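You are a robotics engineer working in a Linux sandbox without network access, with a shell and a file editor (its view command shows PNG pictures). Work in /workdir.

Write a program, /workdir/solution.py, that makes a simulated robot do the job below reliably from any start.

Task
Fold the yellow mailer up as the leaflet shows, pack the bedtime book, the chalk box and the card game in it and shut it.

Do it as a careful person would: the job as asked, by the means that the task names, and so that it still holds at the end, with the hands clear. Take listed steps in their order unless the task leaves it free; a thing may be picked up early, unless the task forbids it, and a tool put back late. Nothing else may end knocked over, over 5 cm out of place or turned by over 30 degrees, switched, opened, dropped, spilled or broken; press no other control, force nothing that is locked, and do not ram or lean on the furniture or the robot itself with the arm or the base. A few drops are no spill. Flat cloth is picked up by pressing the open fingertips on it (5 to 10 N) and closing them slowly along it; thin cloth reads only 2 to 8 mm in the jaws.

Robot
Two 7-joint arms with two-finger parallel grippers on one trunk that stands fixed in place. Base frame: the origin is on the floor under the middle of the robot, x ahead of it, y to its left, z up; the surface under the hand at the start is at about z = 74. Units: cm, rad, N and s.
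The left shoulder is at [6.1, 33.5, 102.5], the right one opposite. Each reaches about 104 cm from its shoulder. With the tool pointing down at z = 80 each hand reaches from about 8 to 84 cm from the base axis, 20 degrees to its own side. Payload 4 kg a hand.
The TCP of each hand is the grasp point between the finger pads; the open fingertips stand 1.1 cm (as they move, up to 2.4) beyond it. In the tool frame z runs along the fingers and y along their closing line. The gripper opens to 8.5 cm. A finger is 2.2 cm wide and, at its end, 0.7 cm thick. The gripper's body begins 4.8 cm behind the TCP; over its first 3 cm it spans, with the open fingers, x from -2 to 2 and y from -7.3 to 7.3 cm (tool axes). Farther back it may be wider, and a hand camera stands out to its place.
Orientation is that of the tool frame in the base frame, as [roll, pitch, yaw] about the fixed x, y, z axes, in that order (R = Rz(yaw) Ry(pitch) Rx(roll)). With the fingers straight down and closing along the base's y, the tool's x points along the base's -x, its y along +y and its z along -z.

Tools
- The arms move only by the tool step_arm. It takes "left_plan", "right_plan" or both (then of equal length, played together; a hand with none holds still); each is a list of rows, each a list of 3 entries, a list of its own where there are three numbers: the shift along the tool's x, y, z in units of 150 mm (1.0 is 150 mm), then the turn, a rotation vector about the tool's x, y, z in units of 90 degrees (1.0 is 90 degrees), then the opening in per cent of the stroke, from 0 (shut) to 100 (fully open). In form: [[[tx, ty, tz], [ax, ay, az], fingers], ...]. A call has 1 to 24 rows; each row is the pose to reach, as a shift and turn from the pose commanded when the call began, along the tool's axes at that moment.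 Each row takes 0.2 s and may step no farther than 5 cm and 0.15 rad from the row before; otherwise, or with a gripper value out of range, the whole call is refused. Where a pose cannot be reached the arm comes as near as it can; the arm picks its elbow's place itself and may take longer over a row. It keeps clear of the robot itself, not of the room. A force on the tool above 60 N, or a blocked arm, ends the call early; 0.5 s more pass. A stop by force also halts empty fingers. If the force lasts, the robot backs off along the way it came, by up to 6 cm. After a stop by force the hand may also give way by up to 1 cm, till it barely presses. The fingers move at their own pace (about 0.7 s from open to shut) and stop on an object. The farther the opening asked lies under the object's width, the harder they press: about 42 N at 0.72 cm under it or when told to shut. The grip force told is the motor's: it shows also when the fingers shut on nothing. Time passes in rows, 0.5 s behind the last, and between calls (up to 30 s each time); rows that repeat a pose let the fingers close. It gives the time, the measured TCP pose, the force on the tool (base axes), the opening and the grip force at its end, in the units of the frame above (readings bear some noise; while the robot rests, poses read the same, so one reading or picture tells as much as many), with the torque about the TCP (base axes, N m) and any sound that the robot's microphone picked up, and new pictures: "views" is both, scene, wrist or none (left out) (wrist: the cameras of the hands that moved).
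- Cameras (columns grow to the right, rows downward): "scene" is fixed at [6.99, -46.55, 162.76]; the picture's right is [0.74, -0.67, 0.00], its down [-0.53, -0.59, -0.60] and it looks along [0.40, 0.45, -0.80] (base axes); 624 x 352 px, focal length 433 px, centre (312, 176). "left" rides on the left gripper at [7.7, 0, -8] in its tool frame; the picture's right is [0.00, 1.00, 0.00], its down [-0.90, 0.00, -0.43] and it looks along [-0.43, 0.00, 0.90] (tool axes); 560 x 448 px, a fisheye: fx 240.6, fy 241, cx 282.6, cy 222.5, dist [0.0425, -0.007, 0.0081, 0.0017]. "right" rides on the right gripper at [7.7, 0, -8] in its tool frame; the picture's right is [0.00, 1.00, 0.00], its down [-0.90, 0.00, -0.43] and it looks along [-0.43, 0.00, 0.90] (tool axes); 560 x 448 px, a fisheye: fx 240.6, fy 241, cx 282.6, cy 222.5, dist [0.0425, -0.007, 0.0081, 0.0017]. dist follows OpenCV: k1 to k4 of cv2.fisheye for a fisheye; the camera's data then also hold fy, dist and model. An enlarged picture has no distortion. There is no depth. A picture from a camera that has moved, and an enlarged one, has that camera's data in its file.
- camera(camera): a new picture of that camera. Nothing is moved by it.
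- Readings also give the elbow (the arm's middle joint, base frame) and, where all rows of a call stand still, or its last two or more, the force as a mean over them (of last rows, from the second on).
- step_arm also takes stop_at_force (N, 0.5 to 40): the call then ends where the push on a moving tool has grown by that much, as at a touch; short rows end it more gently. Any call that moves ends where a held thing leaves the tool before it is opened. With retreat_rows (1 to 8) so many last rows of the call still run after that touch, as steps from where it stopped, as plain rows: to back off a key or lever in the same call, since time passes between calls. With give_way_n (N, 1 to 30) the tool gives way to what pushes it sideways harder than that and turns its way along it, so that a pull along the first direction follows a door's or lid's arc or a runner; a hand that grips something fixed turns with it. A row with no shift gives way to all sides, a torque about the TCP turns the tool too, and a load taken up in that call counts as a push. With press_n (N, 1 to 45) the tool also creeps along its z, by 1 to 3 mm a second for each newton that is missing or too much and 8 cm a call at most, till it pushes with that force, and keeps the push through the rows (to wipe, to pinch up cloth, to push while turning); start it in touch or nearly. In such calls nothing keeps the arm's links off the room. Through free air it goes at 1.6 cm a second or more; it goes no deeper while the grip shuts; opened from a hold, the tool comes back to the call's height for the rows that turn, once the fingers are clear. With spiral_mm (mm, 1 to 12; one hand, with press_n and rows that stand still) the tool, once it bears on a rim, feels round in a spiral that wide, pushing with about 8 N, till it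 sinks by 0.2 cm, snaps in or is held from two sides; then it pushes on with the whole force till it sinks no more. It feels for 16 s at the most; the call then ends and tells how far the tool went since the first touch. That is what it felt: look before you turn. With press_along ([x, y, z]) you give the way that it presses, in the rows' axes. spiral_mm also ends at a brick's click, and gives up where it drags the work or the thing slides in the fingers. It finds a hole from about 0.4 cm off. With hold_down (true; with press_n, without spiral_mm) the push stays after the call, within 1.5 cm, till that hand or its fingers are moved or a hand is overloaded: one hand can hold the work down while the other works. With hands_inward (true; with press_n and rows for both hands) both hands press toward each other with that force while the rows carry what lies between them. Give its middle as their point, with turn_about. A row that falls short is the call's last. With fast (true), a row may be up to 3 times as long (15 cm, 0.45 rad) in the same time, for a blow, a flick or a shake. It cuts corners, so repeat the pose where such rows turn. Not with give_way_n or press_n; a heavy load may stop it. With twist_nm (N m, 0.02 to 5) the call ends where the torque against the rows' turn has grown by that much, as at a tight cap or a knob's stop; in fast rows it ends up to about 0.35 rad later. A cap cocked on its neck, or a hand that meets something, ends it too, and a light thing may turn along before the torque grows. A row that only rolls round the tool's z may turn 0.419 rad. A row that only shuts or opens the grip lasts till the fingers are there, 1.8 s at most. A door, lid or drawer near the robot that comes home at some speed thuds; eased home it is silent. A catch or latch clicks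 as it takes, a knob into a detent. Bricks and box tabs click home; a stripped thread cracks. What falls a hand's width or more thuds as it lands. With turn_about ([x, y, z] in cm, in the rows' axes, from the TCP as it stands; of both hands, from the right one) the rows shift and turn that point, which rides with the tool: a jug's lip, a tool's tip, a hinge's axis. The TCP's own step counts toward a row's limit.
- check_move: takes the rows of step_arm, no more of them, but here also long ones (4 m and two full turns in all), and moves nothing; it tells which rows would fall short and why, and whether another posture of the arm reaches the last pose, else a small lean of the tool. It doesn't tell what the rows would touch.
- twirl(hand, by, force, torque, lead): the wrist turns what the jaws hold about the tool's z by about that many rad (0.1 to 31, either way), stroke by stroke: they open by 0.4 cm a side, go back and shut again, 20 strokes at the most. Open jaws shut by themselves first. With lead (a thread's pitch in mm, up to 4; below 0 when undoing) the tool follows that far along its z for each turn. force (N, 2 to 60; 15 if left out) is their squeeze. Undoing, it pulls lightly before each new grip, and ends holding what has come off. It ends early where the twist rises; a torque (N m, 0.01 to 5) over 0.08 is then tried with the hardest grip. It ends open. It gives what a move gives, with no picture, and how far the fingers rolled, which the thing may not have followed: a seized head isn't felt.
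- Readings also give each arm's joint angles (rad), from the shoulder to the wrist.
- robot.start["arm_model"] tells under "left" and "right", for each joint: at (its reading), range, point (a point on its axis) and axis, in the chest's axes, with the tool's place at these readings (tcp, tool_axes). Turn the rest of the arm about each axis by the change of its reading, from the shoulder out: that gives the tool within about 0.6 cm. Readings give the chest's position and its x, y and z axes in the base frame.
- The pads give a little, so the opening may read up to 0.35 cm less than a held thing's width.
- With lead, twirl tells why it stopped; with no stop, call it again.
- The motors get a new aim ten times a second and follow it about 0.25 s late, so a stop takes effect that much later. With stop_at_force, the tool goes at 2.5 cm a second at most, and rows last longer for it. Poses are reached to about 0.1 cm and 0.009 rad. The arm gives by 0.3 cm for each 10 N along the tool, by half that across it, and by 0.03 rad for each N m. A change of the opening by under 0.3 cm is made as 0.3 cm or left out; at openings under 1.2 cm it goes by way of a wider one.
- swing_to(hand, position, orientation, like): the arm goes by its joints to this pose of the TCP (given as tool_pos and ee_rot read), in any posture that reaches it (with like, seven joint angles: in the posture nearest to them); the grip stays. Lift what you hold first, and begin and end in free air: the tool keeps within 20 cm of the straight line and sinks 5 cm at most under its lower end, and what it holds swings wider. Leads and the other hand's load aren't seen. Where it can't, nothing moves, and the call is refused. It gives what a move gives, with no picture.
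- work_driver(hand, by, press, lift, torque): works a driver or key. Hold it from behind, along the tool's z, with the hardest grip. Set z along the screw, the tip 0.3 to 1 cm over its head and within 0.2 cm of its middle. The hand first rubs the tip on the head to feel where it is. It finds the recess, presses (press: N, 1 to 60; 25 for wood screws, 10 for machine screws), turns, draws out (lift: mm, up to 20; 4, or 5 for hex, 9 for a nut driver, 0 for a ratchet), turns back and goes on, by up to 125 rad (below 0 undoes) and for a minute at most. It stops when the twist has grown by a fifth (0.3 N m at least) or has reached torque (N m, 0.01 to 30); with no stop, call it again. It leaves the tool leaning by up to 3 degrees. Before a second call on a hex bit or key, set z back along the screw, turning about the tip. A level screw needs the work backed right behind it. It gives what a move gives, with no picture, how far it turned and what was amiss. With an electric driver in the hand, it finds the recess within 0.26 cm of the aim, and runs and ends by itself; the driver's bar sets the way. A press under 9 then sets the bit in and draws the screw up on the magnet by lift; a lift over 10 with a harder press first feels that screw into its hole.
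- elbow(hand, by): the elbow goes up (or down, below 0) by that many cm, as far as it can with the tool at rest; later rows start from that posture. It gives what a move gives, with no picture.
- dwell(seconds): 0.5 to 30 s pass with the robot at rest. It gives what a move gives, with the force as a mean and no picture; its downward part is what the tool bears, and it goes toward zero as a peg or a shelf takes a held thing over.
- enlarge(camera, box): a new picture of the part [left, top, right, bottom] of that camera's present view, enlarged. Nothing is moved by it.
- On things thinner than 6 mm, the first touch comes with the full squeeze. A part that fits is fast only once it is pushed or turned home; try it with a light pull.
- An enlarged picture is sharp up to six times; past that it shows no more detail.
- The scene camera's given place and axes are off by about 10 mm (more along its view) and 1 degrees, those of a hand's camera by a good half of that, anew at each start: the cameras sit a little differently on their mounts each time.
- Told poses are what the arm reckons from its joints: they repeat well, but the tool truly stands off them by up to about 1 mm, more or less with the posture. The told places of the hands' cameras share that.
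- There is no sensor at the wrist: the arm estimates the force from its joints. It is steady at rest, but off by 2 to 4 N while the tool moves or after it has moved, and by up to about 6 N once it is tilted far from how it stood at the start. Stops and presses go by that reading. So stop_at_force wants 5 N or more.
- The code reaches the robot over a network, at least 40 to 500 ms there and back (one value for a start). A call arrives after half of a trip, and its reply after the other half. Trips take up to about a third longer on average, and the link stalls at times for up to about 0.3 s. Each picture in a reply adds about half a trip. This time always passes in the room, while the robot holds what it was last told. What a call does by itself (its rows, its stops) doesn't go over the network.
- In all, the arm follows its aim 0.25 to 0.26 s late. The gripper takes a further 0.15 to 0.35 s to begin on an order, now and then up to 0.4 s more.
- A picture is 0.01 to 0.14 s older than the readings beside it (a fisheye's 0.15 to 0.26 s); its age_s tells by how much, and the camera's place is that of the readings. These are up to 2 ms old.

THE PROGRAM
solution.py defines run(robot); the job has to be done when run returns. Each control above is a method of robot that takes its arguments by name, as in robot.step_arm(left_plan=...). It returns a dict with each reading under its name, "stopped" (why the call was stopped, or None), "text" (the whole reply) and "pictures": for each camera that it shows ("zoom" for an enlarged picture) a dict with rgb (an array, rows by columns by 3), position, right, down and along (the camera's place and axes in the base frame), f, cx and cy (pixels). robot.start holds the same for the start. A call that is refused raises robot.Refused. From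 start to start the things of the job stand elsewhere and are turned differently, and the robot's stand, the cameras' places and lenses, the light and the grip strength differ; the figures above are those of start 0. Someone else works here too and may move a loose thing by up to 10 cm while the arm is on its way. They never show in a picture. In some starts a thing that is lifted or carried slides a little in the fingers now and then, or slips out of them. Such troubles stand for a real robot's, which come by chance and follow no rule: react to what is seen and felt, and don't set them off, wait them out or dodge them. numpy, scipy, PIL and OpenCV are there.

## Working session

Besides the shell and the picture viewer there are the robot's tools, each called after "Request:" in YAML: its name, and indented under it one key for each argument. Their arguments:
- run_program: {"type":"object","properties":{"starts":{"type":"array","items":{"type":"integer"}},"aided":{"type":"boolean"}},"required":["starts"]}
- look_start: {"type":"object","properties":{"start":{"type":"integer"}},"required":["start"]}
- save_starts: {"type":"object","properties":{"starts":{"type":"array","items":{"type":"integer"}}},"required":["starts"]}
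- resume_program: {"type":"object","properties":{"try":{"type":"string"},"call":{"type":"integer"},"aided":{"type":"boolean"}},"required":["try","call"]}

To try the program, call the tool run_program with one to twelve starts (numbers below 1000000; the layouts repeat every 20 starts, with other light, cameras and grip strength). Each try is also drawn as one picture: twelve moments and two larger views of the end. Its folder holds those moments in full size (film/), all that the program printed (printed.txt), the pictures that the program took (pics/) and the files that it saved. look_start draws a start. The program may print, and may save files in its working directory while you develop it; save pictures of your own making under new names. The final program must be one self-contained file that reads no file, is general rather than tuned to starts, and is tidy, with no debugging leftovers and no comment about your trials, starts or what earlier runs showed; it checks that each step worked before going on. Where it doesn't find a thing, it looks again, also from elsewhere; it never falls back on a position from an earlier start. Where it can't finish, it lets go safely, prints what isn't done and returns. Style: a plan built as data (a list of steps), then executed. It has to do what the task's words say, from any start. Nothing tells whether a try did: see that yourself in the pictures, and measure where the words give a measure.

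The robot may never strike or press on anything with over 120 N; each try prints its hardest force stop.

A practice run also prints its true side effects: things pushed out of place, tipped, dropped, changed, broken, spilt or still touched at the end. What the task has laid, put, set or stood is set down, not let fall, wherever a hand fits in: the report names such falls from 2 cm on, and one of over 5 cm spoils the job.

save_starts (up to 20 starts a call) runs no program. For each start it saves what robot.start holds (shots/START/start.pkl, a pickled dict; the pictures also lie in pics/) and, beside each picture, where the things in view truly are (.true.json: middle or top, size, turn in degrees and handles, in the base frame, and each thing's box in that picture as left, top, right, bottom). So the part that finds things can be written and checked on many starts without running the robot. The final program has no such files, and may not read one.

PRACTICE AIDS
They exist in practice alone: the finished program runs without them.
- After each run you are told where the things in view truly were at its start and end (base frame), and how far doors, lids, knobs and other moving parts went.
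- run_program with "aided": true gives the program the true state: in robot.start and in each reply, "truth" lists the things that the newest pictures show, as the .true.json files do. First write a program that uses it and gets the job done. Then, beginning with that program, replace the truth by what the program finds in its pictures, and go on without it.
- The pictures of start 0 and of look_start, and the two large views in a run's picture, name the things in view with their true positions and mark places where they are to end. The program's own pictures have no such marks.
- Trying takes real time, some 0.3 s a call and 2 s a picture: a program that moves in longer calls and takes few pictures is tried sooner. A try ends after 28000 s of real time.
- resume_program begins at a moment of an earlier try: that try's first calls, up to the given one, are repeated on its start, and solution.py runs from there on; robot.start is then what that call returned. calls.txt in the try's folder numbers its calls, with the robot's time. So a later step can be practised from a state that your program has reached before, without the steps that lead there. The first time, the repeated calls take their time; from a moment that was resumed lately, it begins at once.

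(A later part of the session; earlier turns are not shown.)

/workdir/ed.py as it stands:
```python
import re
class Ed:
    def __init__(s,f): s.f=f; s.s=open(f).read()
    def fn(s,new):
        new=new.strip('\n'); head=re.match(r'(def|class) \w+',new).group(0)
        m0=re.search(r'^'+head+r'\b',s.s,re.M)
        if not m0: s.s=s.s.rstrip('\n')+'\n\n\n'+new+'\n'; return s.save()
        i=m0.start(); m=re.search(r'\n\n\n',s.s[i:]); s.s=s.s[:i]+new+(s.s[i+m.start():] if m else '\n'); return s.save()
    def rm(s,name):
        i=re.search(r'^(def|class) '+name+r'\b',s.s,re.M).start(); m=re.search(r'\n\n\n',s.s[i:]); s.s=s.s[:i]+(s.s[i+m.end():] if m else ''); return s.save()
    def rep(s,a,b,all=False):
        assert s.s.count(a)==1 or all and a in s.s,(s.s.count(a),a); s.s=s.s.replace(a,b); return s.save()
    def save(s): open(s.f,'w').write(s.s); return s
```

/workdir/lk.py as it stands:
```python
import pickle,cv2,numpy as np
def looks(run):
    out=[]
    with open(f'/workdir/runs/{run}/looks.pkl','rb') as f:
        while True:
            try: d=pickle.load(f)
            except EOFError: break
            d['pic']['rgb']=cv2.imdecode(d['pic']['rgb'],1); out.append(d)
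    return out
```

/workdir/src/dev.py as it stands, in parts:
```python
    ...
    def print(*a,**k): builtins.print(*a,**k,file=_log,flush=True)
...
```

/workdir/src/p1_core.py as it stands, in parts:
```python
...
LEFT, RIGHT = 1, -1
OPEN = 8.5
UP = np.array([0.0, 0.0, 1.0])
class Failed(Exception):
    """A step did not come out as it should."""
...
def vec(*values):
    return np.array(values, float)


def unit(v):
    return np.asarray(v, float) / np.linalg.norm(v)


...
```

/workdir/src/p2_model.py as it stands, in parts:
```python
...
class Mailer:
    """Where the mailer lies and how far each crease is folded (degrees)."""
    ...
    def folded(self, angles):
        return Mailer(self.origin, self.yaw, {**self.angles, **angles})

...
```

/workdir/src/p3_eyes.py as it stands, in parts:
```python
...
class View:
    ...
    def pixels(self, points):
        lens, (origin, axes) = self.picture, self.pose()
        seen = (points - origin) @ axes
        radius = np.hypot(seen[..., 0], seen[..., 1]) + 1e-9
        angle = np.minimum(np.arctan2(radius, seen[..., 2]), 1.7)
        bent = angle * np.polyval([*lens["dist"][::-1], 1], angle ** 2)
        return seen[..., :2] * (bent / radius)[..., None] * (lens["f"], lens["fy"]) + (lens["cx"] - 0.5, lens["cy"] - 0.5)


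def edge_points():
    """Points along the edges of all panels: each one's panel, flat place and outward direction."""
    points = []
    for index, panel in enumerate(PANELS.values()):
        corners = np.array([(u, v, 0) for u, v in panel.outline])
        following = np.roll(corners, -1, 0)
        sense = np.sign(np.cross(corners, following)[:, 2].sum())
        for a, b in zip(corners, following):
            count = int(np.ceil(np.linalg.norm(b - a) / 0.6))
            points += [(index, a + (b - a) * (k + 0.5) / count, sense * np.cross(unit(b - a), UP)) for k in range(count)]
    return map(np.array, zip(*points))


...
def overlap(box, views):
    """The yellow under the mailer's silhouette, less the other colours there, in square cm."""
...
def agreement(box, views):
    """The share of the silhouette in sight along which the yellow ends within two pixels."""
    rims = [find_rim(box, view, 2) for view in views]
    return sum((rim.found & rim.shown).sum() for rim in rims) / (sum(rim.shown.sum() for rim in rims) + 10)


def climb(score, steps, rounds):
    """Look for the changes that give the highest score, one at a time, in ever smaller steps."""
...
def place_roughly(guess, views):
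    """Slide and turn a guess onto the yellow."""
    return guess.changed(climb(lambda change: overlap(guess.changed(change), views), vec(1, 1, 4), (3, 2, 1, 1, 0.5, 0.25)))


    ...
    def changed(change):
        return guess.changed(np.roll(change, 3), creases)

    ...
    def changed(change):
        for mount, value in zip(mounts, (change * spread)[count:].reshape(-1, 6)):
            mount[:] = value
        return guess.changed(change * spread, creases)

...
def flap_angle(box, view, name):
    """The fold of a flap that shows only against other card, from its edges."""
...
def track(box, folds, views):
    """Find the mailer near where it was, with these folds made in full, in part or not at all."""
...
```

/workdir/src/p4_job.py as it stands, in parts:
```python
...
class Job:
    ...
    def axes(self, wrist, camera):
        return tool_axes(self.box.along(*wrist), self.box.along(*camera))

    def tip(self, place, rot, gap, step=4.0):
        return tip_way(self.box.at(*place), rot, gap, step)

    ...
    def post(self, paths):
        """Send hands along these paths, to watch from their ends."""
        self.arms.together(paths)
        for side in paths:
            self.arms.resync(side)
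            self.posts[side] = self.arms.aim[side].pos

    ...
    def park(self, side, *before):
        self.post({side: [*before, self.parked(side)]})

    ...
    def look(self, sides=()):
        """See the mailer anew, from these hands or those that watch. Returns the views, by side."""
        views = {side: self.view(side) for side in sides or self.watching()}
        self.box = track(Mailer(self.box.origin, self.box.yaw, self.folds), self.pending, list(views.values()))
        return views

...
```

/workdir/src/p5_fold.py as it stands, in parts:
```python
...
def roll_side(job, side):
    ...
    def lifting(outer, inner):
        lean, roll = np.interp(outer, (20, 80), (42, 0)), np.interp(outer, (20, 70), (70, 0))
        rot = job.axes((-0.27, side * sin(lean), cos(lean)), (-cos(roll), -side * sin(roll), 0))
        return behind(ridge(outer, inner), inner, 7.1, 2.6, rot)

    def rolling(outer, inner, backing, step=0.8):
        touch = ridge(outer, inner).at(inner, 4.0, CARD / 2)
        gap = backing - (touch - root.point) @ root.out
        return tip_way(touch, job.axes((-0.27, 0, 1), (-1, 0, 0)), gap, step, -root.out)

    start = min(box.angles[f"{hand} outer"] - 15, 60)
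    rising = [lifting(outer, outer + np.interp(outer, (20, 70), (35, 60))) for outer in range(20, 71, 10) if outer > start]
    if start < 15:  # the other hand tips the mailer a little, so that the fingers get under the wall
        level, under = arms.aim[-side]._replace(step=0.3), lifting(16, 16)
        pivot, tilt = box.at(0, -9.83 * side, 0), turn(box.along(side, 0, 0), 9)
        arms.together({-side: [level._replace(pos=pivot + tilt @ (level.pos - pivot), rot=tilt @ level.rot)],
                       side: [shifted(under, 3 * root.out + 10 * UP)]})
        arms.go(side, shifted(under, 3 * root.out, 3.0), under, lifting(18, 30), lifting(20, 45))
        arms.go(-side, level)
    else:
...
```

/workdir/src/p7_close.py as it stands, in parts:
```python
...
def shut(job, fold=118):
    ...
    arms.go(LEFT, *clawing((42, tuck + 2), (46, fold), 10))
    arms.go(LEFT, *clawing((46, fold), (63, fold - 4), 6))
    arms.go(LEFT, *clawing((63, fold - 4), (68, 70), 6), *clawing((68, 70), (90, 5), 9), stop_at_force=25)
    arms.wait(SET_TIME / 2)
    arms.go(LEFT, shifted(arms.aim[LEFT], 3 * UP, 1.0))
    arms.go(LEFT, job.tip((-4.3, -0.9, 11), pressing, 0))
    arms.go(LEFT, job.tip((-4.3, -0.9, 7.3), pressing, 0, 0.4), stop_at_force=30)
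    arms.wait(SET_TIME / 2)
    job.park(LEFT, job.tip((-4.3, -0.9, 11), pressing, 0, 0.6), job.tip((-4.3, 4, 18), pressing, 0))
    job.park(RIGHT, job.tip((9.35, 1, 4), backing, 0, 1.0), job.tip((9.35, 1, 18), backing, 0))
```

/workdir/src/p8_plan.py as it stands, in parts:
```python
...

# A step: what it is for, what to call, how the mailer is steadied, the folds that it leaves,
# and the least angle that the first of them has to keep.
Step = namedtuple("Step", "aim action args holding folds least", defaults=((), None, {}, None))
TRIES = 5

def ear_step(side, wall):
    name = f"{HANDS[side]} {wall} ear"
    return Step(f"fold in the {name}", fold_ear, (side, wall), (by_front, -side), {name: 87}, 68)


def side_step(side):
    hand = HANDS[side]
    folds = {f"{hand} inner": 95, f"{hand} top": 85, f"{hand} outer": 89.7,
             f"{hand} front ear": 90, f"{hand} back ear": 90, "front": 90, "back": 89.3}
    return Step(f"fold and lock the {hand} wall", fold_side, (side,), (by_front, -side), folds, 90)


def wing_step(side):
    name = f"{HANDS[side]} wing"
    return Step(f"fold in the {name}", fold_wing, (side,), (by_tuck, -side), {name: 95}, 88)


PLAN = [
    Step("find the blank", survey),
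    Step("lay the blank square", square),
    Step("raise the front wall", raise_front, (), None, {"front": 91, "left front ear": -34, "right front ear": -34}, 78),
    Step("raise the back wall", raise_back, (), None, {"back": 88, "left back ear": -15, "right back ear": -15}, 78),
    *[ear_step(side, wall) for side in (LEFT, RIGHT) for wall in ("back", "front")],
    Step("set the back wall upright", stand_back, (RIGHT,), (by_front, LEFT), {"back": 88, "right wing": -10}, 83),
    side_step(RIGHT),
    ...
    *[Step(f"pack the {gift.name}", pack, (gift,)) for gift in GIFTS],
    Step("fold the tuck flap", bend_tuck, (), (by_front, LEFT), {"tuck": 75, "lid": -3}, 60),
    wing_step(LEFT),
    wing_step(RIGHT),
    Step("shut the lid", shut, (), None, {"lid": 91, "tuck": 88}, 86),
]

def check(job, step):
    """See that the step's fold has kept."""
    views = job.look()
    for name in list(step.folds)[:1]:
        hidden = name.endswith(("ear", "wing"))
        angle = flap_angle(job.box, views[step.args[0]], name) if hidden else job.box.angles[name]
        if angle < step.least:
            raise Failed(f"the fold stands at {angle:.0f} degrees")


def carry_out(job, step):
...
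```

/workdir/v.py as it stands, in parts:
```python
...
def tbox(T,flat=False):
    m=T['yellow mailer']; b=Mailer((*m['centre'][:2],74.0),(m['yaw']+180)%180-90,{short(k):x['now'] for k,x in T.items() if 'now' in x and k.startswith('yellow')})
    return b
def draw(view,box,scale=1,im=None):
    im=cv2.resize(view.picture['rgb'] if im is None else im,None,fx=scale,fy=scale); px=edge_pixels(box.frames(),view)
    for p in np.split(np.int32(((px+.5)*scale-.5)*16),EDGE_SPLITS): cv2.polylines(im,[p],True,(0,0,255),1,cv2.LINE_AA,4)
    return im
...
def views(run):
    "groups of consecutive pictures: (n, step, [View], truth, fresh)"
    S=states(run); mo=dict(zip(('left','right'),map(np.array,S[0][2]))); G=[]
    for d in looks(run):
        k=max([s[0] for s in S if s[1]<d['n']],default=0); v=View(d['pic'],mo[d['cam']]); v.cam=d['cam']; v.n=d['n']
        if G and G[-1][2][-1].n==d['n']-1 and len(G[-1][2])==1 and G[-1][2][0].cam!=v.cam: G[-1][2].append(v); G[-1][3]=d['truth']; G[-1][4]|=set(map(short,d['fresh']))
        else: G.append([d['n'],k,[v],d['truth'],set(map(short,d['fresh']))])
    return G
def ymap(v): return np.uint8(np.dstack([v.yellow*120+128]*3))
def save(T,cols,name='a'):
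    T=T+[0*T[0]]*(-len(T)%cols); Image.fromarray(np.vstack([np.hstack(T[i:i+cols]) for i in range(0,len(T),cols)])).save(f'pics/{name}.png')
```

```bash
cd /workdir && ./sm 051
```

```text
== runs/051_start10/ [286] t642
The mailer is folded, packed and shut.
== runs/051_start11/ [286] t713
The mailer is folded, packed and shut.
== runs/051_start12/ [306] t727
[193] put_in:4 ['stopped in row 9 (right hand): the held thing left the tool
pack the chalk box: stopped in row 9 (right hand): the held thing left the tool
The mailer is folded, packed and shut.
== runs/051_start14/ [288] t690
[277] shut:25 ['stopped in row 10 (left hand): the held thing left the tool
The mailer is folded, packed and shut.
== runs/051_start15/ [286] t628
The mailer is folded, packed and shut.
== runs/051_start17/ [290] t696
The mailer is folded, packed and shut.
== runs/051_start8/ [286] t609
The mailer is folded, packed and shut.
```

```bash
cd /workdir && cp -r src bak/src_051; for r in runs/051_* runs/043_*; do grep LOOK $r/log.txt | tail -1; done; grep -h "FLAP" runs/051_*/log.txt | awk '{print $(NF-1)"/"$NF}' | tr '\n' ' '; echo; grep -h LOOK runs/051_*/log.txt | grep -o "q0\.[0-9]*" | sort | uniq -c; awk 'length>120{print FILENAME":"FNR": "length}' src/p[1-8]*.py; sed -n '/STEP 18/,$p' runs/051_start14/log.txt | cut -c1-160
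```

```text
LOOK2 (47.3 20.4 -0.6) q0.98 err [-0.06, -0.01] 0.4 
LOOK2 (47.2 20.2 0.1) q0.98 err [-0.12, -0.2] 0.1 
LOOK2 (46.9 20.6 0.4) q0.98 err [-0.18, 0.05] 0.4 
LOOK2 (47.1 20.5 0.1) q0.98 err [-0.2, 0.11] 0.1 
LOOK2 (47.1 20.4 0.0) q0.98 err [-0.07, 0.11] 0.0 
LOOK2 (46.7 20.4 0.8) q0.98 err [-0.13, 0.09] -0.2 
LOOK2 (47.2 20.4 0.4) q0.98 err [-0.11, -0.11] 0.4 
LOOK2 (47.1 20.6 -0.7) q0.98 err [-0.13, -0.05] -0.7 
LOOK2 (47.2 20.5 -0.3) q0.98 err [-0.02, 0.05] -0.3 
LOOK2 (47.4 20.4 -0.1) q0.98 err [-0.2, -0.02] -0.1 
LOOK2 (47.6 20.7 -0.5) q0.98 err [-0.04, -0.04] -0.5 
LOOK2 (46.9 20.4 0.0) q0.98 err [-0.13, -0.06] 0.0 
LOOK2 (46.8 20.2 -1.6) q0.98 err [-0.16, 0.04] -0.6 
LOOK2 (47.0 20.5 -0.4) q0.98 err [-0.12, -0.1] -0.4 
LOOK2 (47.1 20.6 0.4) q0.98 err [-0.11, 0.02] 0.4 
82/83.3 88/91.1 83/84.9 91/91.3 95/96.7 95/97.1 82/82.8 90/90.9 82/83.8 87/89.0 96/97.5 93/95.2 81/82.0 89/91.1 84/85.9 89/91.2 95/95.7 94/96.0 81/82.6 91/91.3 84/85.9 91/90.1 93/95.0 95/97.2 79/80.1 93/92.3 83/85.4 88/91.1 94/95.9 93/95.4 81/82.5 91/90.2 84/84.9 93/90.8 95/95.6 95/97.1 82/83.7 92/90.9 83/84.0 92/90.8 95/95.8 95/97.3 
      1 q0.88
      1 q0.90
      4 q0.91
     12 q0.92
     20 q0.93
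     47 q0.94
     32 q0.95
     86 q0.96
     40 q0.97
     73 q0.98
src/p3_eyes.py:71: 122
src/p3_eyes.py:83: 121
src/p3_eyes.py:169: 124
src/p5_fold.py:160: 123
src/p8_plan.py:31: 122
STEP 18 shut the lid
[269] let_go:1 t636 L[-1  2  1] g1.6 e128 (47.4 20.4 0.0 0 t0)   
[270] let_go:2 t641 L[-1  1  0] g8.5 e134 (47.4 20.4 0.0 0 t0)   
LOOK2 (47.3 20.5 0.6) q0.98 err [-0.07, 0.07] 0.6 
[273] shut:21 t644 L[0 3 1] g7.0 e134 (47.4 20.4 0.0 0 t0)   
LOOK1 (47.4 20.5 -0.1) q0.96 err [0.02, 0.15] -0.1 
[275] shut:22 t650 L[2 0 3] g6.9 e135 (47.4 20.4 0.0 0 t0) t=78 l=39 b=91  
[276] shut:23 t656 R[-1  0  1] g0.0 e115 (47.4 20.4 0.0 0 t0)   
[277] shut:25 t660 L[0 0 3] g4.6 e136 (47.6 20.4 0.0 0 t0) t=114 l=44 !['stopped in row 10 (left hand): the held thing left the tool; the commanded pose is now 
[278] shut:25 t661 R[4 3 0] g0.0 e115 (47.5 20.4 0.0 0 t0)   
[279] shut:25 t662 L[-3  0  5] g4.7 e136 (47.5 20.4 0.0 0 t0)   
[280] shut:26 t665 L[0 1 4] g5.0 e129 (47.5 20.4 0.0 0 t0) l=60  
[281] shut:27 t668 L[1 2 3] g8.5 e134 (47.3 20.4 0.0 0 t0) t=91 l=88 bedt[47.6, 20.6, 75.1] y90 t0  
[282] shut:28 t672 L[0 2 2] g8.5 e134 R[2 0 1] g0.0 e115 (47.3 20.4 0.0 0 t0)   
[283] shut:29 t674 L[ 0  1 -1] g8.4 e136 (47.3 20.4 0.0 0 t0)   
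[284] shut:30 t675 L[-1  0  0] g0.0 e136 (47.3 20.4 0.0 0 t0)   
[285] shut:31 t678 L[-2  2 15] g0.0 e134 (47.3 20.4 0.0 0 t0) l=91 t=88  
[286] shut:32 t682 L[-2  2 15] g0.0 e134 R[0 2 1] g0.0 e115 (47.3 20.4 0.0 0 t0)   
[287] shut:33 t686 L[0 1 1] g8.5 e134 (47.3 20.4 0.0 0 t0)   
[288] shut:34 t690 R[1 3 0] g8.5 e138 (47.3 20.4 0.0 0 t0)   
LOOK2 (47.1 20.5 0.1) q0.98 err [-0.2, 0.11] 0.1 
The mailer is folded, packed and shut.
```

View /workdir/runs/051_start10/film.png

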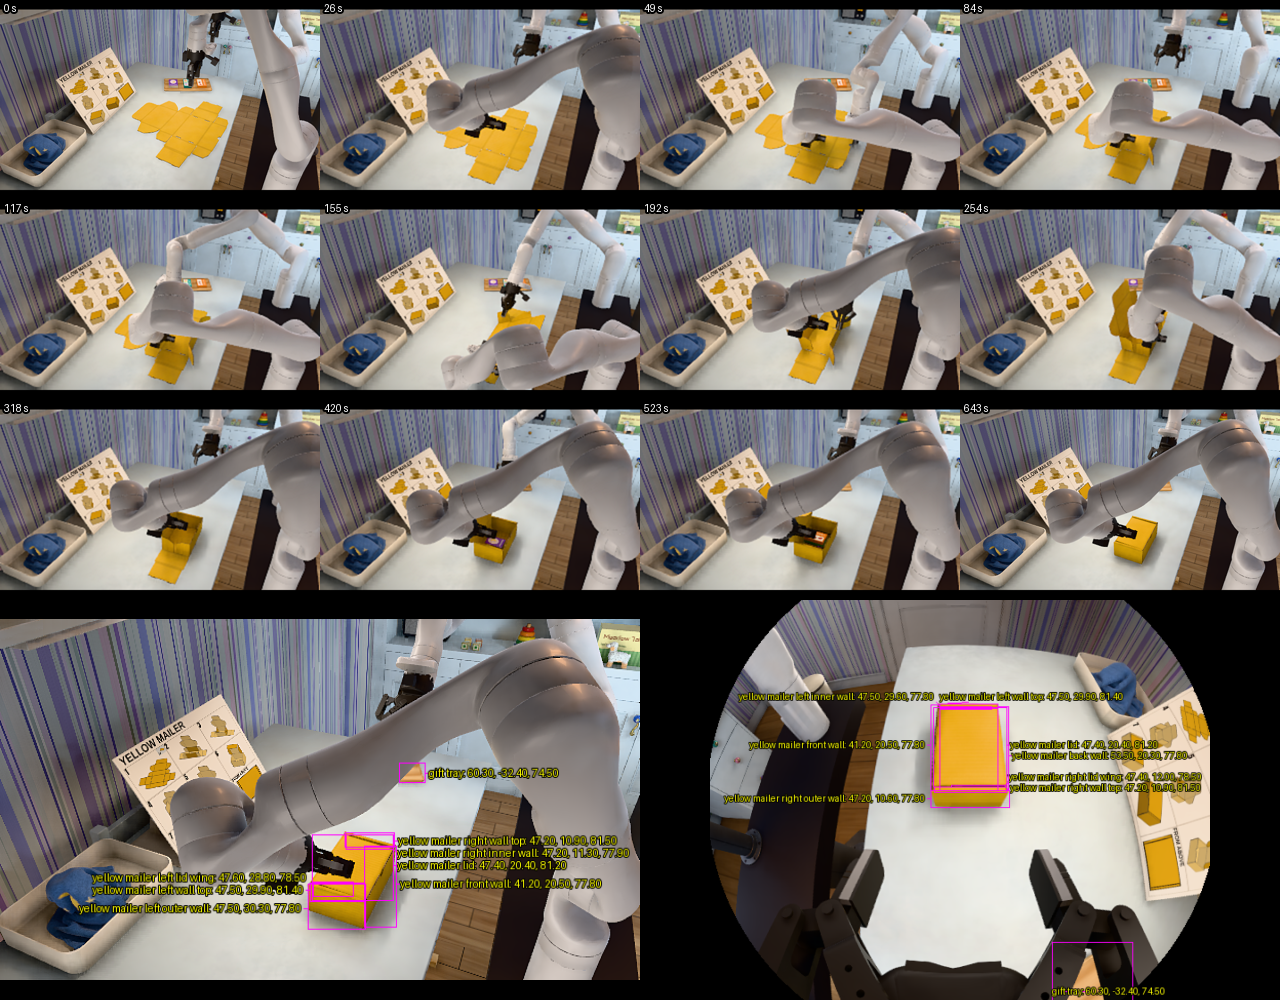

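```bash
cd /workdir && cat > f2.py <<'E'
from v import *
for d in sorted(glob.glob('runs/043_*')+glob.glob('runs/051_*')+['runs/050_start3']):
    G=views(d[5:]); n,k,V,t,f=G[-1]; folds={}
    for s in PLAN[:-1]: folds.update(s.folds)
    tb=tbox(t); b=track(Mailer(tb.origin,tb.yaw,folds),PLAN[-1].folds,V)
    print(d,'lid %.1f tuck %.1f'%(b.angles['lid'],b.angles['tuck']),'agree %.2f'%agreement(b,V),'if out %.2f'%agreement(b.folded({'tuck':75}),V))
E
python3 f2.py
```

```text
runs/043_start0 lid 91.0 tuck 88.0 agree 0.98 if out 0.98
runs/043_start1 lid 91.0 tuck 88.0 agree 0.98 if out 0.98
runs/043_start19 lid 91.0 tuck 88.0 agree 0.98 if out 0.98
runs/043_start2 lid 91.0 tuck 88.0 agree 0.98 if out 0.98
runs/043_start3 lid 91.0 tuck 88.0 agree 0.98 if out 0.98
runs/043_start4 lid 91.0 tuck 88.0 agree 0.98 if out 0.98
runs/043_start6 lid 91.0 tuck 88.0 agree 0.98 if out 0.98
runs/043_start8 lid 91.0 tuck 88.0 agree 0.98 if out 0.98
runs/050_start3 lid 57.1 tuck 43.0 agree 0.97 if out 0.80
runs/051_start10 lid 91.0 tuck 88.0 agree 0.98 if out 0.98
runs/051_start11 lid 91.0 tuck 88.0 agree 0.98 if out 0.98
runs/051_start12 lid 91.0 tuck 88.0 agree 0.98 if out 0.98
runs/051_start14 lid 91.0 tuck 88.0 agree 0.98 if out 0.98
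runs/051_start15 lid 91.0 tuck 88.0 agree 0.98 if out 0.98
runs/051_start17 lid 91.0 tuck 88.0 agree 0.98 if out 0.98
runs/051_start8 lid 91.0 tuck 88.0 agree 0.98 if out 0.98
```

```bash
cd /workdir && cat > e1.py <<'E'
from ed import Ed
e=Ed('src/p7_close.py')
e.rep('''    job.park(LEFT, job.tip((-4.3, -0.9, 11), pressing, 0, 0.6), job.tip((-4.3, 4, 18), pressing, 0))
''','''    along_front = job.tip((-6.8, 20, 10), job.axes((0, 1.4, 1), (0, -1, 0)), OPEN)  # shows what sticks out
    job.post({LEFT: [job.tip((-4.3, -0.9, 11), pressing, 0, 0.6), job.tip((-4.3, 8, 16), pressing, 0), along_front]})
''')
e=Ed('src/p8_plan.py')
e.rep('''# A step: what it is for, what to call, how the mailer is steadied, the folds that it leaves,
# and the least angle that the first of them has to keep.
Step = namedtuple("Step", "aim action args holding folds least", defaults=((), None, {}, None))''','''# A step: what it is for, what to call, how the mailer is steadied, the folds that it leaves,
# and the least angles that have to be seen afterwards.
Step = namedtuple("Step", "aim action args holding folds least", defaults=((), None, {}, {}))''')
e.rep('''def ear_step(''','''def wall_step(wall, action, angle, ears):
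    folds = {wall: angle, f"left {wall} ear": ears, f"right {wall} ear": ears}
    return Step(f"raise the {wall} wall", action, (), None, folds, {wall: 78})


def ear_step(''')
e.rep('{name: 87}, 68)','{name: 87}, {name: 68})')
e.rep('folds, 90)','folds, {f"{hand} inner": 90})')
e.rep('{name: 95}, 88)','{name: 95}, {name: 88})')
e.rep('''    Step("raise the front wall", raise_front, (), None, {"front": 91, "left front ear": -34, "right front ear": -34}, 78),
    Step("raise the back wall", raise_back, (), None, {"back": 88, "left back ear": -15, "right back ear": -15}, 78),
''','''    wall_step("front", raise_front, 91, -34),
    wall_step("back", raise_back, 88, -15),
''')
e.rep('''    Step("set the back wall upright", stand_back, (RIGHT,), (by_front, LEFT), {"back": 88, "right wing": -10}, 83),''','''    Step("set the lid upright", stand_back, (RIGHT,), (by_front, LEFT), {"back": 88, "right wing": -10}, {"back": 83}),''')
e.rep('"lid": -3}, 60)','"lid": -3}, {"tuck": 60})')
e.rep('"tuck": 88}, 86)','"tuck": 88}, {"lid": 86, "tuck": 80})')
e.fn('''
def check(job, step):
    """See that the mailer has the shape that it should, and that the step's folds have kept."""
    views = job.look()
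    for name, least in step.least.items():
        hidden = name.endswith(("ear", "wing"))
        angle = flap_angle(job.box, views[step.args[0]], name) if hidden else job.box.angles[name]
        if angle < least:
            raise Failed(f"the {name} crease stands at {angle:.0f} degrees")
''')
e=Ed('src/p3_eyes.py')
e.rep('''        return seen[..., :2] * (bent / radius)[..., None] * (lens["f"], lens["fy"]) + (lens["cx"] - 0.5, lens["cy"] - 0.5)''',
'''        focal, centre = vec(lens["f"], lens["fy"]), vec(lens["cx"], lens["cy"]) - 0.5
        return seen[..., :2] * (bent / radius)[..., None] * focal + centre''')
e.rep('''            count = int(np.ceil(np.linalg.norm(b - a) / 0.6))
            points += [(index, a + (b - a) * (k + 0.5) / count, sense * np.cross(unit(b - a), UP)) for k in range(count)]''',
'''            count, outward = int(np.ceil(np.linalg.norm(b - a) / 0.6)), sense * np.cross(unit(b - a), UP)
            points += [(index, a + (b - a) * (k + 0.5) / count, outward) for k in range(count)]''')
e.rep('''    return guess.changed(climb(lambda change: overlap(guess.changed(change), views), vec(1, 1, 4), (3, 2, 1, 1, 0.5, 0.25)))''',
'''    best = climb(lambda change: overlap(guess.changed(change), views), vec(1, 1, 4), (3, 2, 1, 1, 0.5, 0.25))
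    return guess.changed(best)''')
e=Ed('src/p5_fold.py')
e.rep('''    rising = [lifting(outer, outer + np.interp(outer, (20, 70), (35, 60))) for outer in range(20, 71, 10) if outer > start]''',
'''    rising = [lifting(outer, 25 + 1.5 * outer) for outer in range(20, 71, 10) if outer > start]''')
E
python3 e1.py; awk 'length>120{print FILENAME":"FNR": "length}' src/p[1-8]*.py; sed -n '/STEP 12/,/STEP 15/p' runs/041_start11/log.txt | grep -v "LOOK\|SYNC" | cut -c1-200 | head -40; cat runs/041_start11/states.txt | grep "^(12"
```

```text
STEP 12 pack the bedtime book
[198] let_go:1 t520 R[1 2 1] g3.5 e131 (47.5 20.5 0.0 1 t0)   
[199] let_go:2 t524 R[0 2 1] g8.5 e141 (47.5 20.5 0.0 1 t0)   
[202] seek:2 t528 R[1 2 0] g8.5 e139 (47.5 20.5 0.0 1 t0)   
GIFT bedt 0.65 [ 65. -15.  76.] 258 err [-0.  -0.1 -0.1]
[204] pick_up:11 t531 R[0 0 0] g8.5 e128 (47.5 20.5 0.0 1 t0)   
GIFT bedt 0.89 [ 65.1 -15.1  76. ] 258 err [ 0.1 -0.2 -0.1]
[206] pick_up:11 t534 R[0 2 0] g8.5 e125 (47.5 20.5 0.0 1 t0)  bedt[63.2, -13.5, 75.3] y169 t0  
GIFT bedt 0.89 [ 62.6 -13.3  75.9] 259 err [-0.  -0.2 -0.2]
[208] pick_up:17 t536 R[1 1 0] g7.5 e126 (47.5 20.5 0.0 1 t0)  bedt[62.6, -13.1, 75.3] y169 t0  
[209] pick_up:18 t539 R[0 1 1] g7.6 e125 (47.5 20.5 0.0 1 t0)  !["stopped in row 7 (right hand): the force on the tool changed by as much as was asked; the commanded pose now lies on the row's line, a
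pack the bedtime book: stopped in row 7 (right hand): the force on the tool changed by as much as was asked; the commanded pose now lies on the row's line, as far along as the tool got
[210] clear_hands:7 t540 R[ 1  2 -1] g8.5 e125 (47.5 20.5 0.0 1 t0)   
[211] clear_hands:8 t542 R[ 1  2 -1] g8.5 e130 (47.5 20.5 0.0 1 t0)   
[212] recover:5 t545 L[2 2 0] g8.5 e132 R[2 4 0] g8.5 e141 (47.5 20.5 0.0 1 t0)   
[215] seek:2 t548 R[1 1 0] g8.5 e140 (47.5 20.5 0.0 1 t0)   
GIFT bedt 0.72 [ 62.6 -13.1  76. ] 260 err [ 0.  -0.  -0.1]
[217] pick_up:11 t551 R[ 0  1 -1] g8.5 e130 (47.5 20.5 0.0 1 t0)   
GIFT bedt 0.85 [ 62.6 -13.2  76. ] 259 err [ 0.  -0.1 -0.1]
[219] pick_up:11 t554 R[1 1 0] g8.5 e127 (47.5 20.5 0.0 1 t0)   
GIFT bedt 0.89 [ 62.6 -13.3  75.9] 259 err [ 0.  -0.2 -0.2]
[221] pick_up:17 t556 R[1 1 1] g7.5 e127 (47.5 20.5 0.0 1 t0)   
[222] pick_up:18 t558 R[-1  1 13] g7.7 e125 (47.5 20.5 0.0 1 t0)   
[223] pick_up:19 t561 R[0 1 2] g5.0 e126 (47.5 20.5 0.0 1 t0)  bedt[63.4, -13.0, 75.3] y169 t0 !['stopped in row 1 (right hand): the held thing left the tool; the commanded pose is now the measured on
[224] pick_up:19 t563 L[ 1  2 -1] g8.5 e132 (47.5 20.5 0.0 1 t0)   
[225] pick_up:19 t565 R[ 0  3 18] g5.2 e126 (47.5 20.5 0.0 1 t0)   
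pack the bedtime book: the jaws have not got the bedtime book
[226] clear_hands:7 t567 R[0 1 2] g7.4 e126 (47.5 20.5 0.0 1 t0)  bedt[64.9, -13.6, 75.3] y169 t0 chal[56.0, -13.2, 75.3] y80 t0  
[227] clear_hands:8 t569 R[ 2  1 -1] g7.3 e130 (47.5 20.5 0.0 1 t0)   
[228] recover:5 t571 L[ 2  1 -1] g8.5 e132 R[ 2  0 -1] g8.5 e141 (47.5 20.5 0.0 1 t0)   
[231] seek:2 t575 R[ 1  1 -1] g8.5 e139 (47.5 20.5 0.0 1 t0)   
GIFT bedt 0.67 [ 64.8 -13.6  76. ] 258 err [-0.1 -0.  -0.1]
[233] pick_up:11 t579 R[0 3 0] g8.5 e128 (47.5 20.5 0.0 1 t0)   
GIFT bedt 0.87 [ 64.8 -13.8  76. ] 259 err [-0.1 -0.2 -0.1]
[235] pick_up:11 t582 R[ 1  1 -1] g8.5 e125 (47.5 20.5 0.0 1 t0)   
GIFT bedt 0.88 [ 64.8 -13.9  75.9] 259 err [-0.1 -0.3 -0.2]
[237] pick_up:17 t584 R[0 1 0] g7.6 e125 (47.5 20.5 0.0 1 t0)   
[238] pick_up:18 t587 R[2 0 9] g7.3 e124 (47.5 20.5 0.0 1 t0)   
[239] pick_up:19 t589 R[ 1  1 17] g5.6 e124 (47.5 20.5 0.0 1 t0)  bedt[65.0, -13.3, 75.3] y168 t1 chal[55.6, -12.9, 75.3] y80 t0 card[47.4, -11.2, 75.3] y79 t0 gift[56.0, -12.8, 74.5] y79 t0  
[240] pick_up:22 t593 R[1 1 0] g5.6 e132 (47.5 20.5 0.0 1 t0)  bedt[47.4, -5.7, 78.4] y-90 t1 chal[55.0, -13.0, 75.3] y80 t0 card[46.9, -11.3, 75.3] y79 t0 gift[55.4, -12.9, 74.5] y79 t0  
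(12, 197, [[-0.43724, -0.16537, 0.56837, 0.01054, -0.00618, 0.01314], [0.40395, -0.67377, 0.01511, 0.00429, 0.00209, -0.00026]], [47.51, 20.43, 74.0], -0.3, [48.0, 28.0, 74.0])
```

```bash
cd /workdir && echo "PLAN[11]=PLAN[11]._replace(holding=None)" > x_free.py && ./rs 041_start11 12 18 x_free.py
```

```text
 197
```

Request:
resume_program:
  try: "041_start11"
  call: 212
  aided: true

```text
start 11: the program ran to its end; ended at 933 s after 164 calls; force stops 0; side effects: none; picture: runs/052_start11/film.png
truly, at the start (base frame, cm): yellow mailer middle [51.1, 26.1, 74.1], turned -133.0 degrees; bedtime book middle [65.0, -14.9, 75.3], turned 169.0 degrees; yellow mailer inside top [51.4, 25.9, 74.3], turned -133.0 degrees; chalk box middle [56.4, -13.2, 75.3], turned 79.0 degrees; card game middle [47.8, -11.5, 75.3], turned 79.0 degrees; yellow mailer left outer wall middle [60.3, 36.1, 74.1], turned to 0.0 degrees (shut 90.0, open 0.0); gift tray middle [56.4, -13.2, 74.5], turned 79.0 degrees; yellow mailer left front ear middle [52.3, 41.7, 74.1], turned to -0.0 degrees (shut 90.0, open 0.0); yellow mailer front wall middle [43.9, 32.8, 74.1], turned to 0.0 degrees (shut 90.0, open 0.0); yellow mailer left wall top middle [63.0, 39.0, 74.1], turned to 0.0 degrees (shut 90.0, open 0.0); yellow mailer left back ear middle [66.5, 28.6, 74.1], turned to 0.0 degrees (shut 90.0, open 0.0); yellow mailer back wall middle [58.3, 19.5, 74.1], turned to -0.0 degrees (shut 90.0, open 0.0); yellow mailer left inner wall middle [65.7, 41.9, 74.1], turned to 0.0 degrees (shut 90.0, open 0.0); yellow mailer right lid wing middle [57.6, 4.5, 74.1], turned to 0.0 degrees (shut 90.0, open 0.0); yellow mailer right outer wall middle [41.9, 16.2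, 74.1], turned to 0.0 degrees (shut 90.0, open 0.0); yellow mailer right front ear middle [35.7, 23.7, 74.1], turned to -0.0 degrees (shut 90.0, open 0.0)
truly, at the end (base frame, cm): yellow mailer left wall top middle [47.1, 30.0, 81.4], turned to 91.7 degrees (shut 90.0, open 0.0); yellow mailer left outer wall middle [47.1, 30.3, 77.8], turned to 89.6 degrees (shut 90.0, open 0.0); yellow mailer left inner wall middle [47.1, 29.6, 77.8], turned to 87.7 degrees (shut 90.0, open 0.0); yellow mailer left lid wing middle [47.2, 28.9, 78.5], turned to 94.9 degrees (shut 90.0, open 0.0); yellow mailer front wall middle [40.9, 20.4, 77.8], turned to 89.3 degrees (shut 90.0, open 0.0); yellow mailer tuck flap middle [41.2, 20.4, 77.7], turned to 88.5 degrees (shut 90.0, open 0.0); yellow mailer lid middle [47.1, 20.4, 81.2], turned to 91.2 degrees (shut 90.0, open 0.0); yellow mailer right wall top middle [47.1, 10.9, 81.5], turned to 80.3 degrees (shut 90.0, open 0.0); yellow mailer back wall middle [53.2, 20.4, 77.8], turned to 91.0 degrees (shut 90.0, open 0.0); yellow mailer right outer wall middle [47.1, 10.6, 77.8], turned to 89.7 degrees (shut 90.0, open 0.0); yellow mailer right inner wall middle [47.1, 11.3, 78.0], turned to 99.0 degrees (shut 90.0, open 0.0); gift tray middle [56.4, -13.2, 74.5], turned 79.0 degrees
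truly, parts that move: yellow mailer left outer wall turns from 90 (shut) to 0 (open) degrees: 0 at the start, -3.4 to 90.3 on the way, 89.6 at the end; yellow mailer left front ear turns from 90 (shut) to 0 (open) degrees: -0 at the start, -60.7 to 153.2 on the way, 89.6 at the end; yellow mailer front wall turns from 90 (shut) to 0 (open) degrees: 0 at the start, 0 to 155.8 on the way, 89.3 at the end; yellow mailer left wall top turns from 90 (shut) to 0 (open) degrees: 0 at the start, -0.5 to 99.6 on the way, 91.7 at the end; yellow mailer left back ear turns from 90 (shut) to 0 (open) degrees: 0 at the start, -35.6 to 146.5 on the way, 89.6 at the end; yellow mailer back wall turns from 90 (shut) to 0 (open) degrees: -0 at the start, -0.4 to 91.1 on the way, 91 at the end; yellow mailer left inner wall turns from 90 (shut) to 0 (open) degrees: 0 at the start, 0 to 108.7 on the way, 87.7 at the end; yellow mailer right lid wing turns from 90 (shut) to 0 (open) degrees: 0 at the start, -27.3 to 163.6 on the way, 95.8 at the end
```

```bash
cd /workdir && sed -n '/STEP 12/,/STEP 13/p' runs/052_start11/log.txt | grep -v "LOOK\|SYNC" | cut -c1-180 | head -50; ./sm 052; tail -5 runs/052_start11/log.txt | cut -c1-150; cat > f3.py <<'E'
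from v import *
T=[]
for d in sys.argv[1:]:
    G=views(d); n,k,V,t,f=G[-1]; folds={}
    for s in PLAN[:-1]: folds.update(s.folds)
    tb=tbox(t); b=track(Mailer(tb.origin,tb.yaw,folds),PLAN[-1].folds,V); L=[v for v in V if v.cam=='left'][0]
    print(d,'lid %.1f tuck %.1f'%(b.angles['lid'],b.angles['tuck']),'agree %.2f'%agreement(b,V),'if out %.2f'%agreement(b.folded({'tuck':75}),V),'if up %.2f'%agreement(b.folded({'lid':84}),V))
    T+=[draw(L,b.folded({'lid':84,'tuck':82})),ymap(L)]
save(T,2)
E
python3 f3.py 052_start11
```

```text
STEP 12 pack the bedtime book
[200] seek:4 t548 R[0 2 0] g8.5 e139 (47.5 20.5 0.0 1 t0) lt=91 lo=89 lfe=89 li=87 lbe=89 f=90 b=89 bedt[62.6, -13.1, 75.3] y169 t0 chal[56.4, -13.2, 75.3] y79 t0 card[47.8, -11.5,
GIFT bedt 0.79 [ 62.7 -13.2  76. ] 260 err [ 0.1 -0.1 -0.1]
[202] close_in:2 t552 R[0 1 0] g8.5 e129 (47.5 20.5 0.0 1 t0) rw=-10 rbe=89 rt=80  
GIFT bedt 0.91 [ 62.7 -13.2  76. ] 259 err [ 0.1 -0.1 -0.1]
[204] close_in:5 t557 R[1 1 0] g8.5 e127 (47.5 20.5 0.0 1 t0) ro=89  
GIFT bedt 0.86 [ 62.6 -13.3  76. ] 260 err [ 0.  -0.2 -0.1]
GIFT chal 0.58 [ 56.4 -13.4  76. ] 79 err [-0.  -0.2 -0.1]
GIFT card 0.40 [ 52.9 -12.   76. ] 79 err [ 5.1 -0.5 -0.1]
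[206] pick_up:16 t561 R[0 2 0] g7.5 e127 (47.5 20.5 0.0 1 t0)   
[207] pick_up:17 t563 R[ 0  2 10] g7.7 e125 (47.5 20.5 0.0 1 t0)   
[208] pick_up:18 t566 R[-2  0 11] g6.3 e125 (47.5 20.5 0.0 1 t0)   
pack the bedtime book: the jaws have not got the bedtime book
[209] clear_hands:7 t568 R[0 2 0] g8.3 e125 (47.5 20.5 0.0 1 t0)   
[210] clear_hands:8 t570 R[ 0  1 -1] g8.3 e130 (47.5 20.5 0.0 1 t0)   
[211] recover:5 t573 L[ 2  1 -1] g8.5 e132 R[1 1 1] g8.3 e141 (47.5 20.5 0.0 1 t0) ri=99 rfe=89  
[214] look_in:2 t579 R[ 0  1 -1] g8.3 e122 (47.5 20.5 0.0 1 t0)   
GIFT bedt 0.22 [39.4 14.6 79.1] 187 err [-23.2  27.7   3. ]
GIFT bedt 0.00 [55.5 11.2 76.4] 168 err [-7.1 24.3  0.3]
[216] look_in:5 t585 R[1 1 1] g8.3 e141 (47.5 20.5 0.0 1 t0)   
[217] seek:4 t589 R[2 1 0] g8.3 e139 (47.5 20.5 0.0 1 t0)   
GIFT bedt 0.82 [ 62.5 -13.1  76. ] 260 err [-0.1 -0.  -0.1]
GIFT bedt 0.52 [ 62.4 -13.1  76. ] 80 err [-0.2 -0.  -0.1]
[219] close_in:2 t595 R[ 0  2 -1] g8.4 e130 (47.5 20.5 0.0 1 t0)   
GIFT bedt 0.88 [ 62.7 -13.2  76. ] 259 err [ 0.1 -0.1 -0.1]
GIFT bedt 0.73 [ 62.6 -13.2  76. ] 259 err [ 0.  -0.1 -0.1]
[221] close_in:5 t601 R[ 1  3 -1] g8.4 e127 (47.5 20.5 0.0 1 t0)   
GIFT bedt 0.86 [ 62.7 -13.3  76. ] 260 err [ 0.1 -0.2 -0.1]
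GIFT bedt 0.79 [ 62.7 -13.1  76.3] 259 err [0.1 0.  0.2]
GIFT chal 0.58 [ 56.2 -13.3  76. ] 79 err [-0.  -0.1 -0.1]
GIFT card 0.41 [ 53.  -12.1  76. ] 78 err [ 5.2 -0.6 -0.1]
[223] pick_up:16 t605 R[1 2 0] g7.5 e127 (47.5 20.5 0.0 1 t0)   
[224] pick_up:17 t607 R[-3  1 11] g7.7 e125 (47.5 20.5 0.0 1 t0)   
[225] pick_up:18 t609 R[ 2  0 20] g4.9 e126 (47.5 20.5 0.0 1 t0)  bedt[62.9, -13.1, 75.4] y170 t4 chal[56.1, -13.1, 75.3] y80 t0  
pack the bedtime book: the jaws have not got the bedtime book
[226] clear_hands:7 t611 R[0 2 0] g6.9 e126 (47.5 20.5 0.0 1 t0)   
[227] clear_hands:8 t613 R[ 1  2 -2] g6.9 e130 (47.5 20.5 0.0 1 t0)   
[228] recover:5 t616 L[2 0 1] g8.5 e132 R[0 3 0] g8.5 e141 (47.5 20.5 0.0 1 t0)   
[231] look_in:2 t622 R[2 2 0] g8.5 e122 (47.5 20.5 0.0 1 t0)   
GIFT bedt 0.22 [39.4 13.7 79.3] 189 err [-23.4  26.7   3.2]
GIFT bedt 0.00 [55.2 11.2 76.1] 168 err [-7.6 24.2 -0. ]
[233] look_in:5 t628 R[ 1  1 -1] g8.5 e141 (47.5 20.5 0.0 1 t0)   
[234] seek:4 t631 R[ 0  2 -1] g8.5 e140 (47.5 20.5 0.0 1 t0)   
GIFT bedt 0.78 [ 62.8 -13.1  76. ] 260 err [ 0.  -0.1 -0.1]
GIFT bedt 0.54 [ 62.8 -13.2  76. ] 260 err [-0.  -0.2 -0.1]
[236] close_in:2 t635 R[ 1  1 -1] g8.5 e130 (47.5 20.5 0.0 1 t0)   
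GIFT bedt 0.89 [ 62.9 -13.2  76. ] 260 err [ 0.1 -0.2 -0.1]
GIFT bedt 0.68 [ 62.8 -13.2  76. ] 80 err [ 0.  -0.2 -0.1]
[238] close_in:5 t640 R[1 1 0] g8.5 e127 (47.5 20.5 0.0 1 t0)   
GIFT bedt 0.86 [ 62.9 -13.3  76. ] 260 err [ 0.1 -0.3 -0.1]
== runs/052_start11/ [359] t932
pack the bedtime book: the jaws have not got the bedtime book
pack the bedtime book: the jaws have not got the bedtime book
[321] fold_wing:16 ['stopped in row 21 (left hand): the held thing left the tool
[357] shut:32 t923 L[-1  1 13] g0.0 e132 R[0 1 1] g0.0 e115 (47.1 20.4 0.0 0 t0)   
[358] shut:34 t927 L[ 2  0 -1] g8.5 e122 (47.1 20.4 0.0 0 t0)   
[359] shut:35 t932 R[1 1 0] g8.5 e138 (47.1 20.4 0.0 0 t0)   
SYNC -1 [0.02, 0.17, -0.0] 0.003 False
LOOK2 (47.0 20.4 0.6) q0.98 err [-0.08, -0.03] 0.6 
052_start11 lid 91.3 tuck 88.0 agree 0.98 if out 0.90 if up 0.95
```

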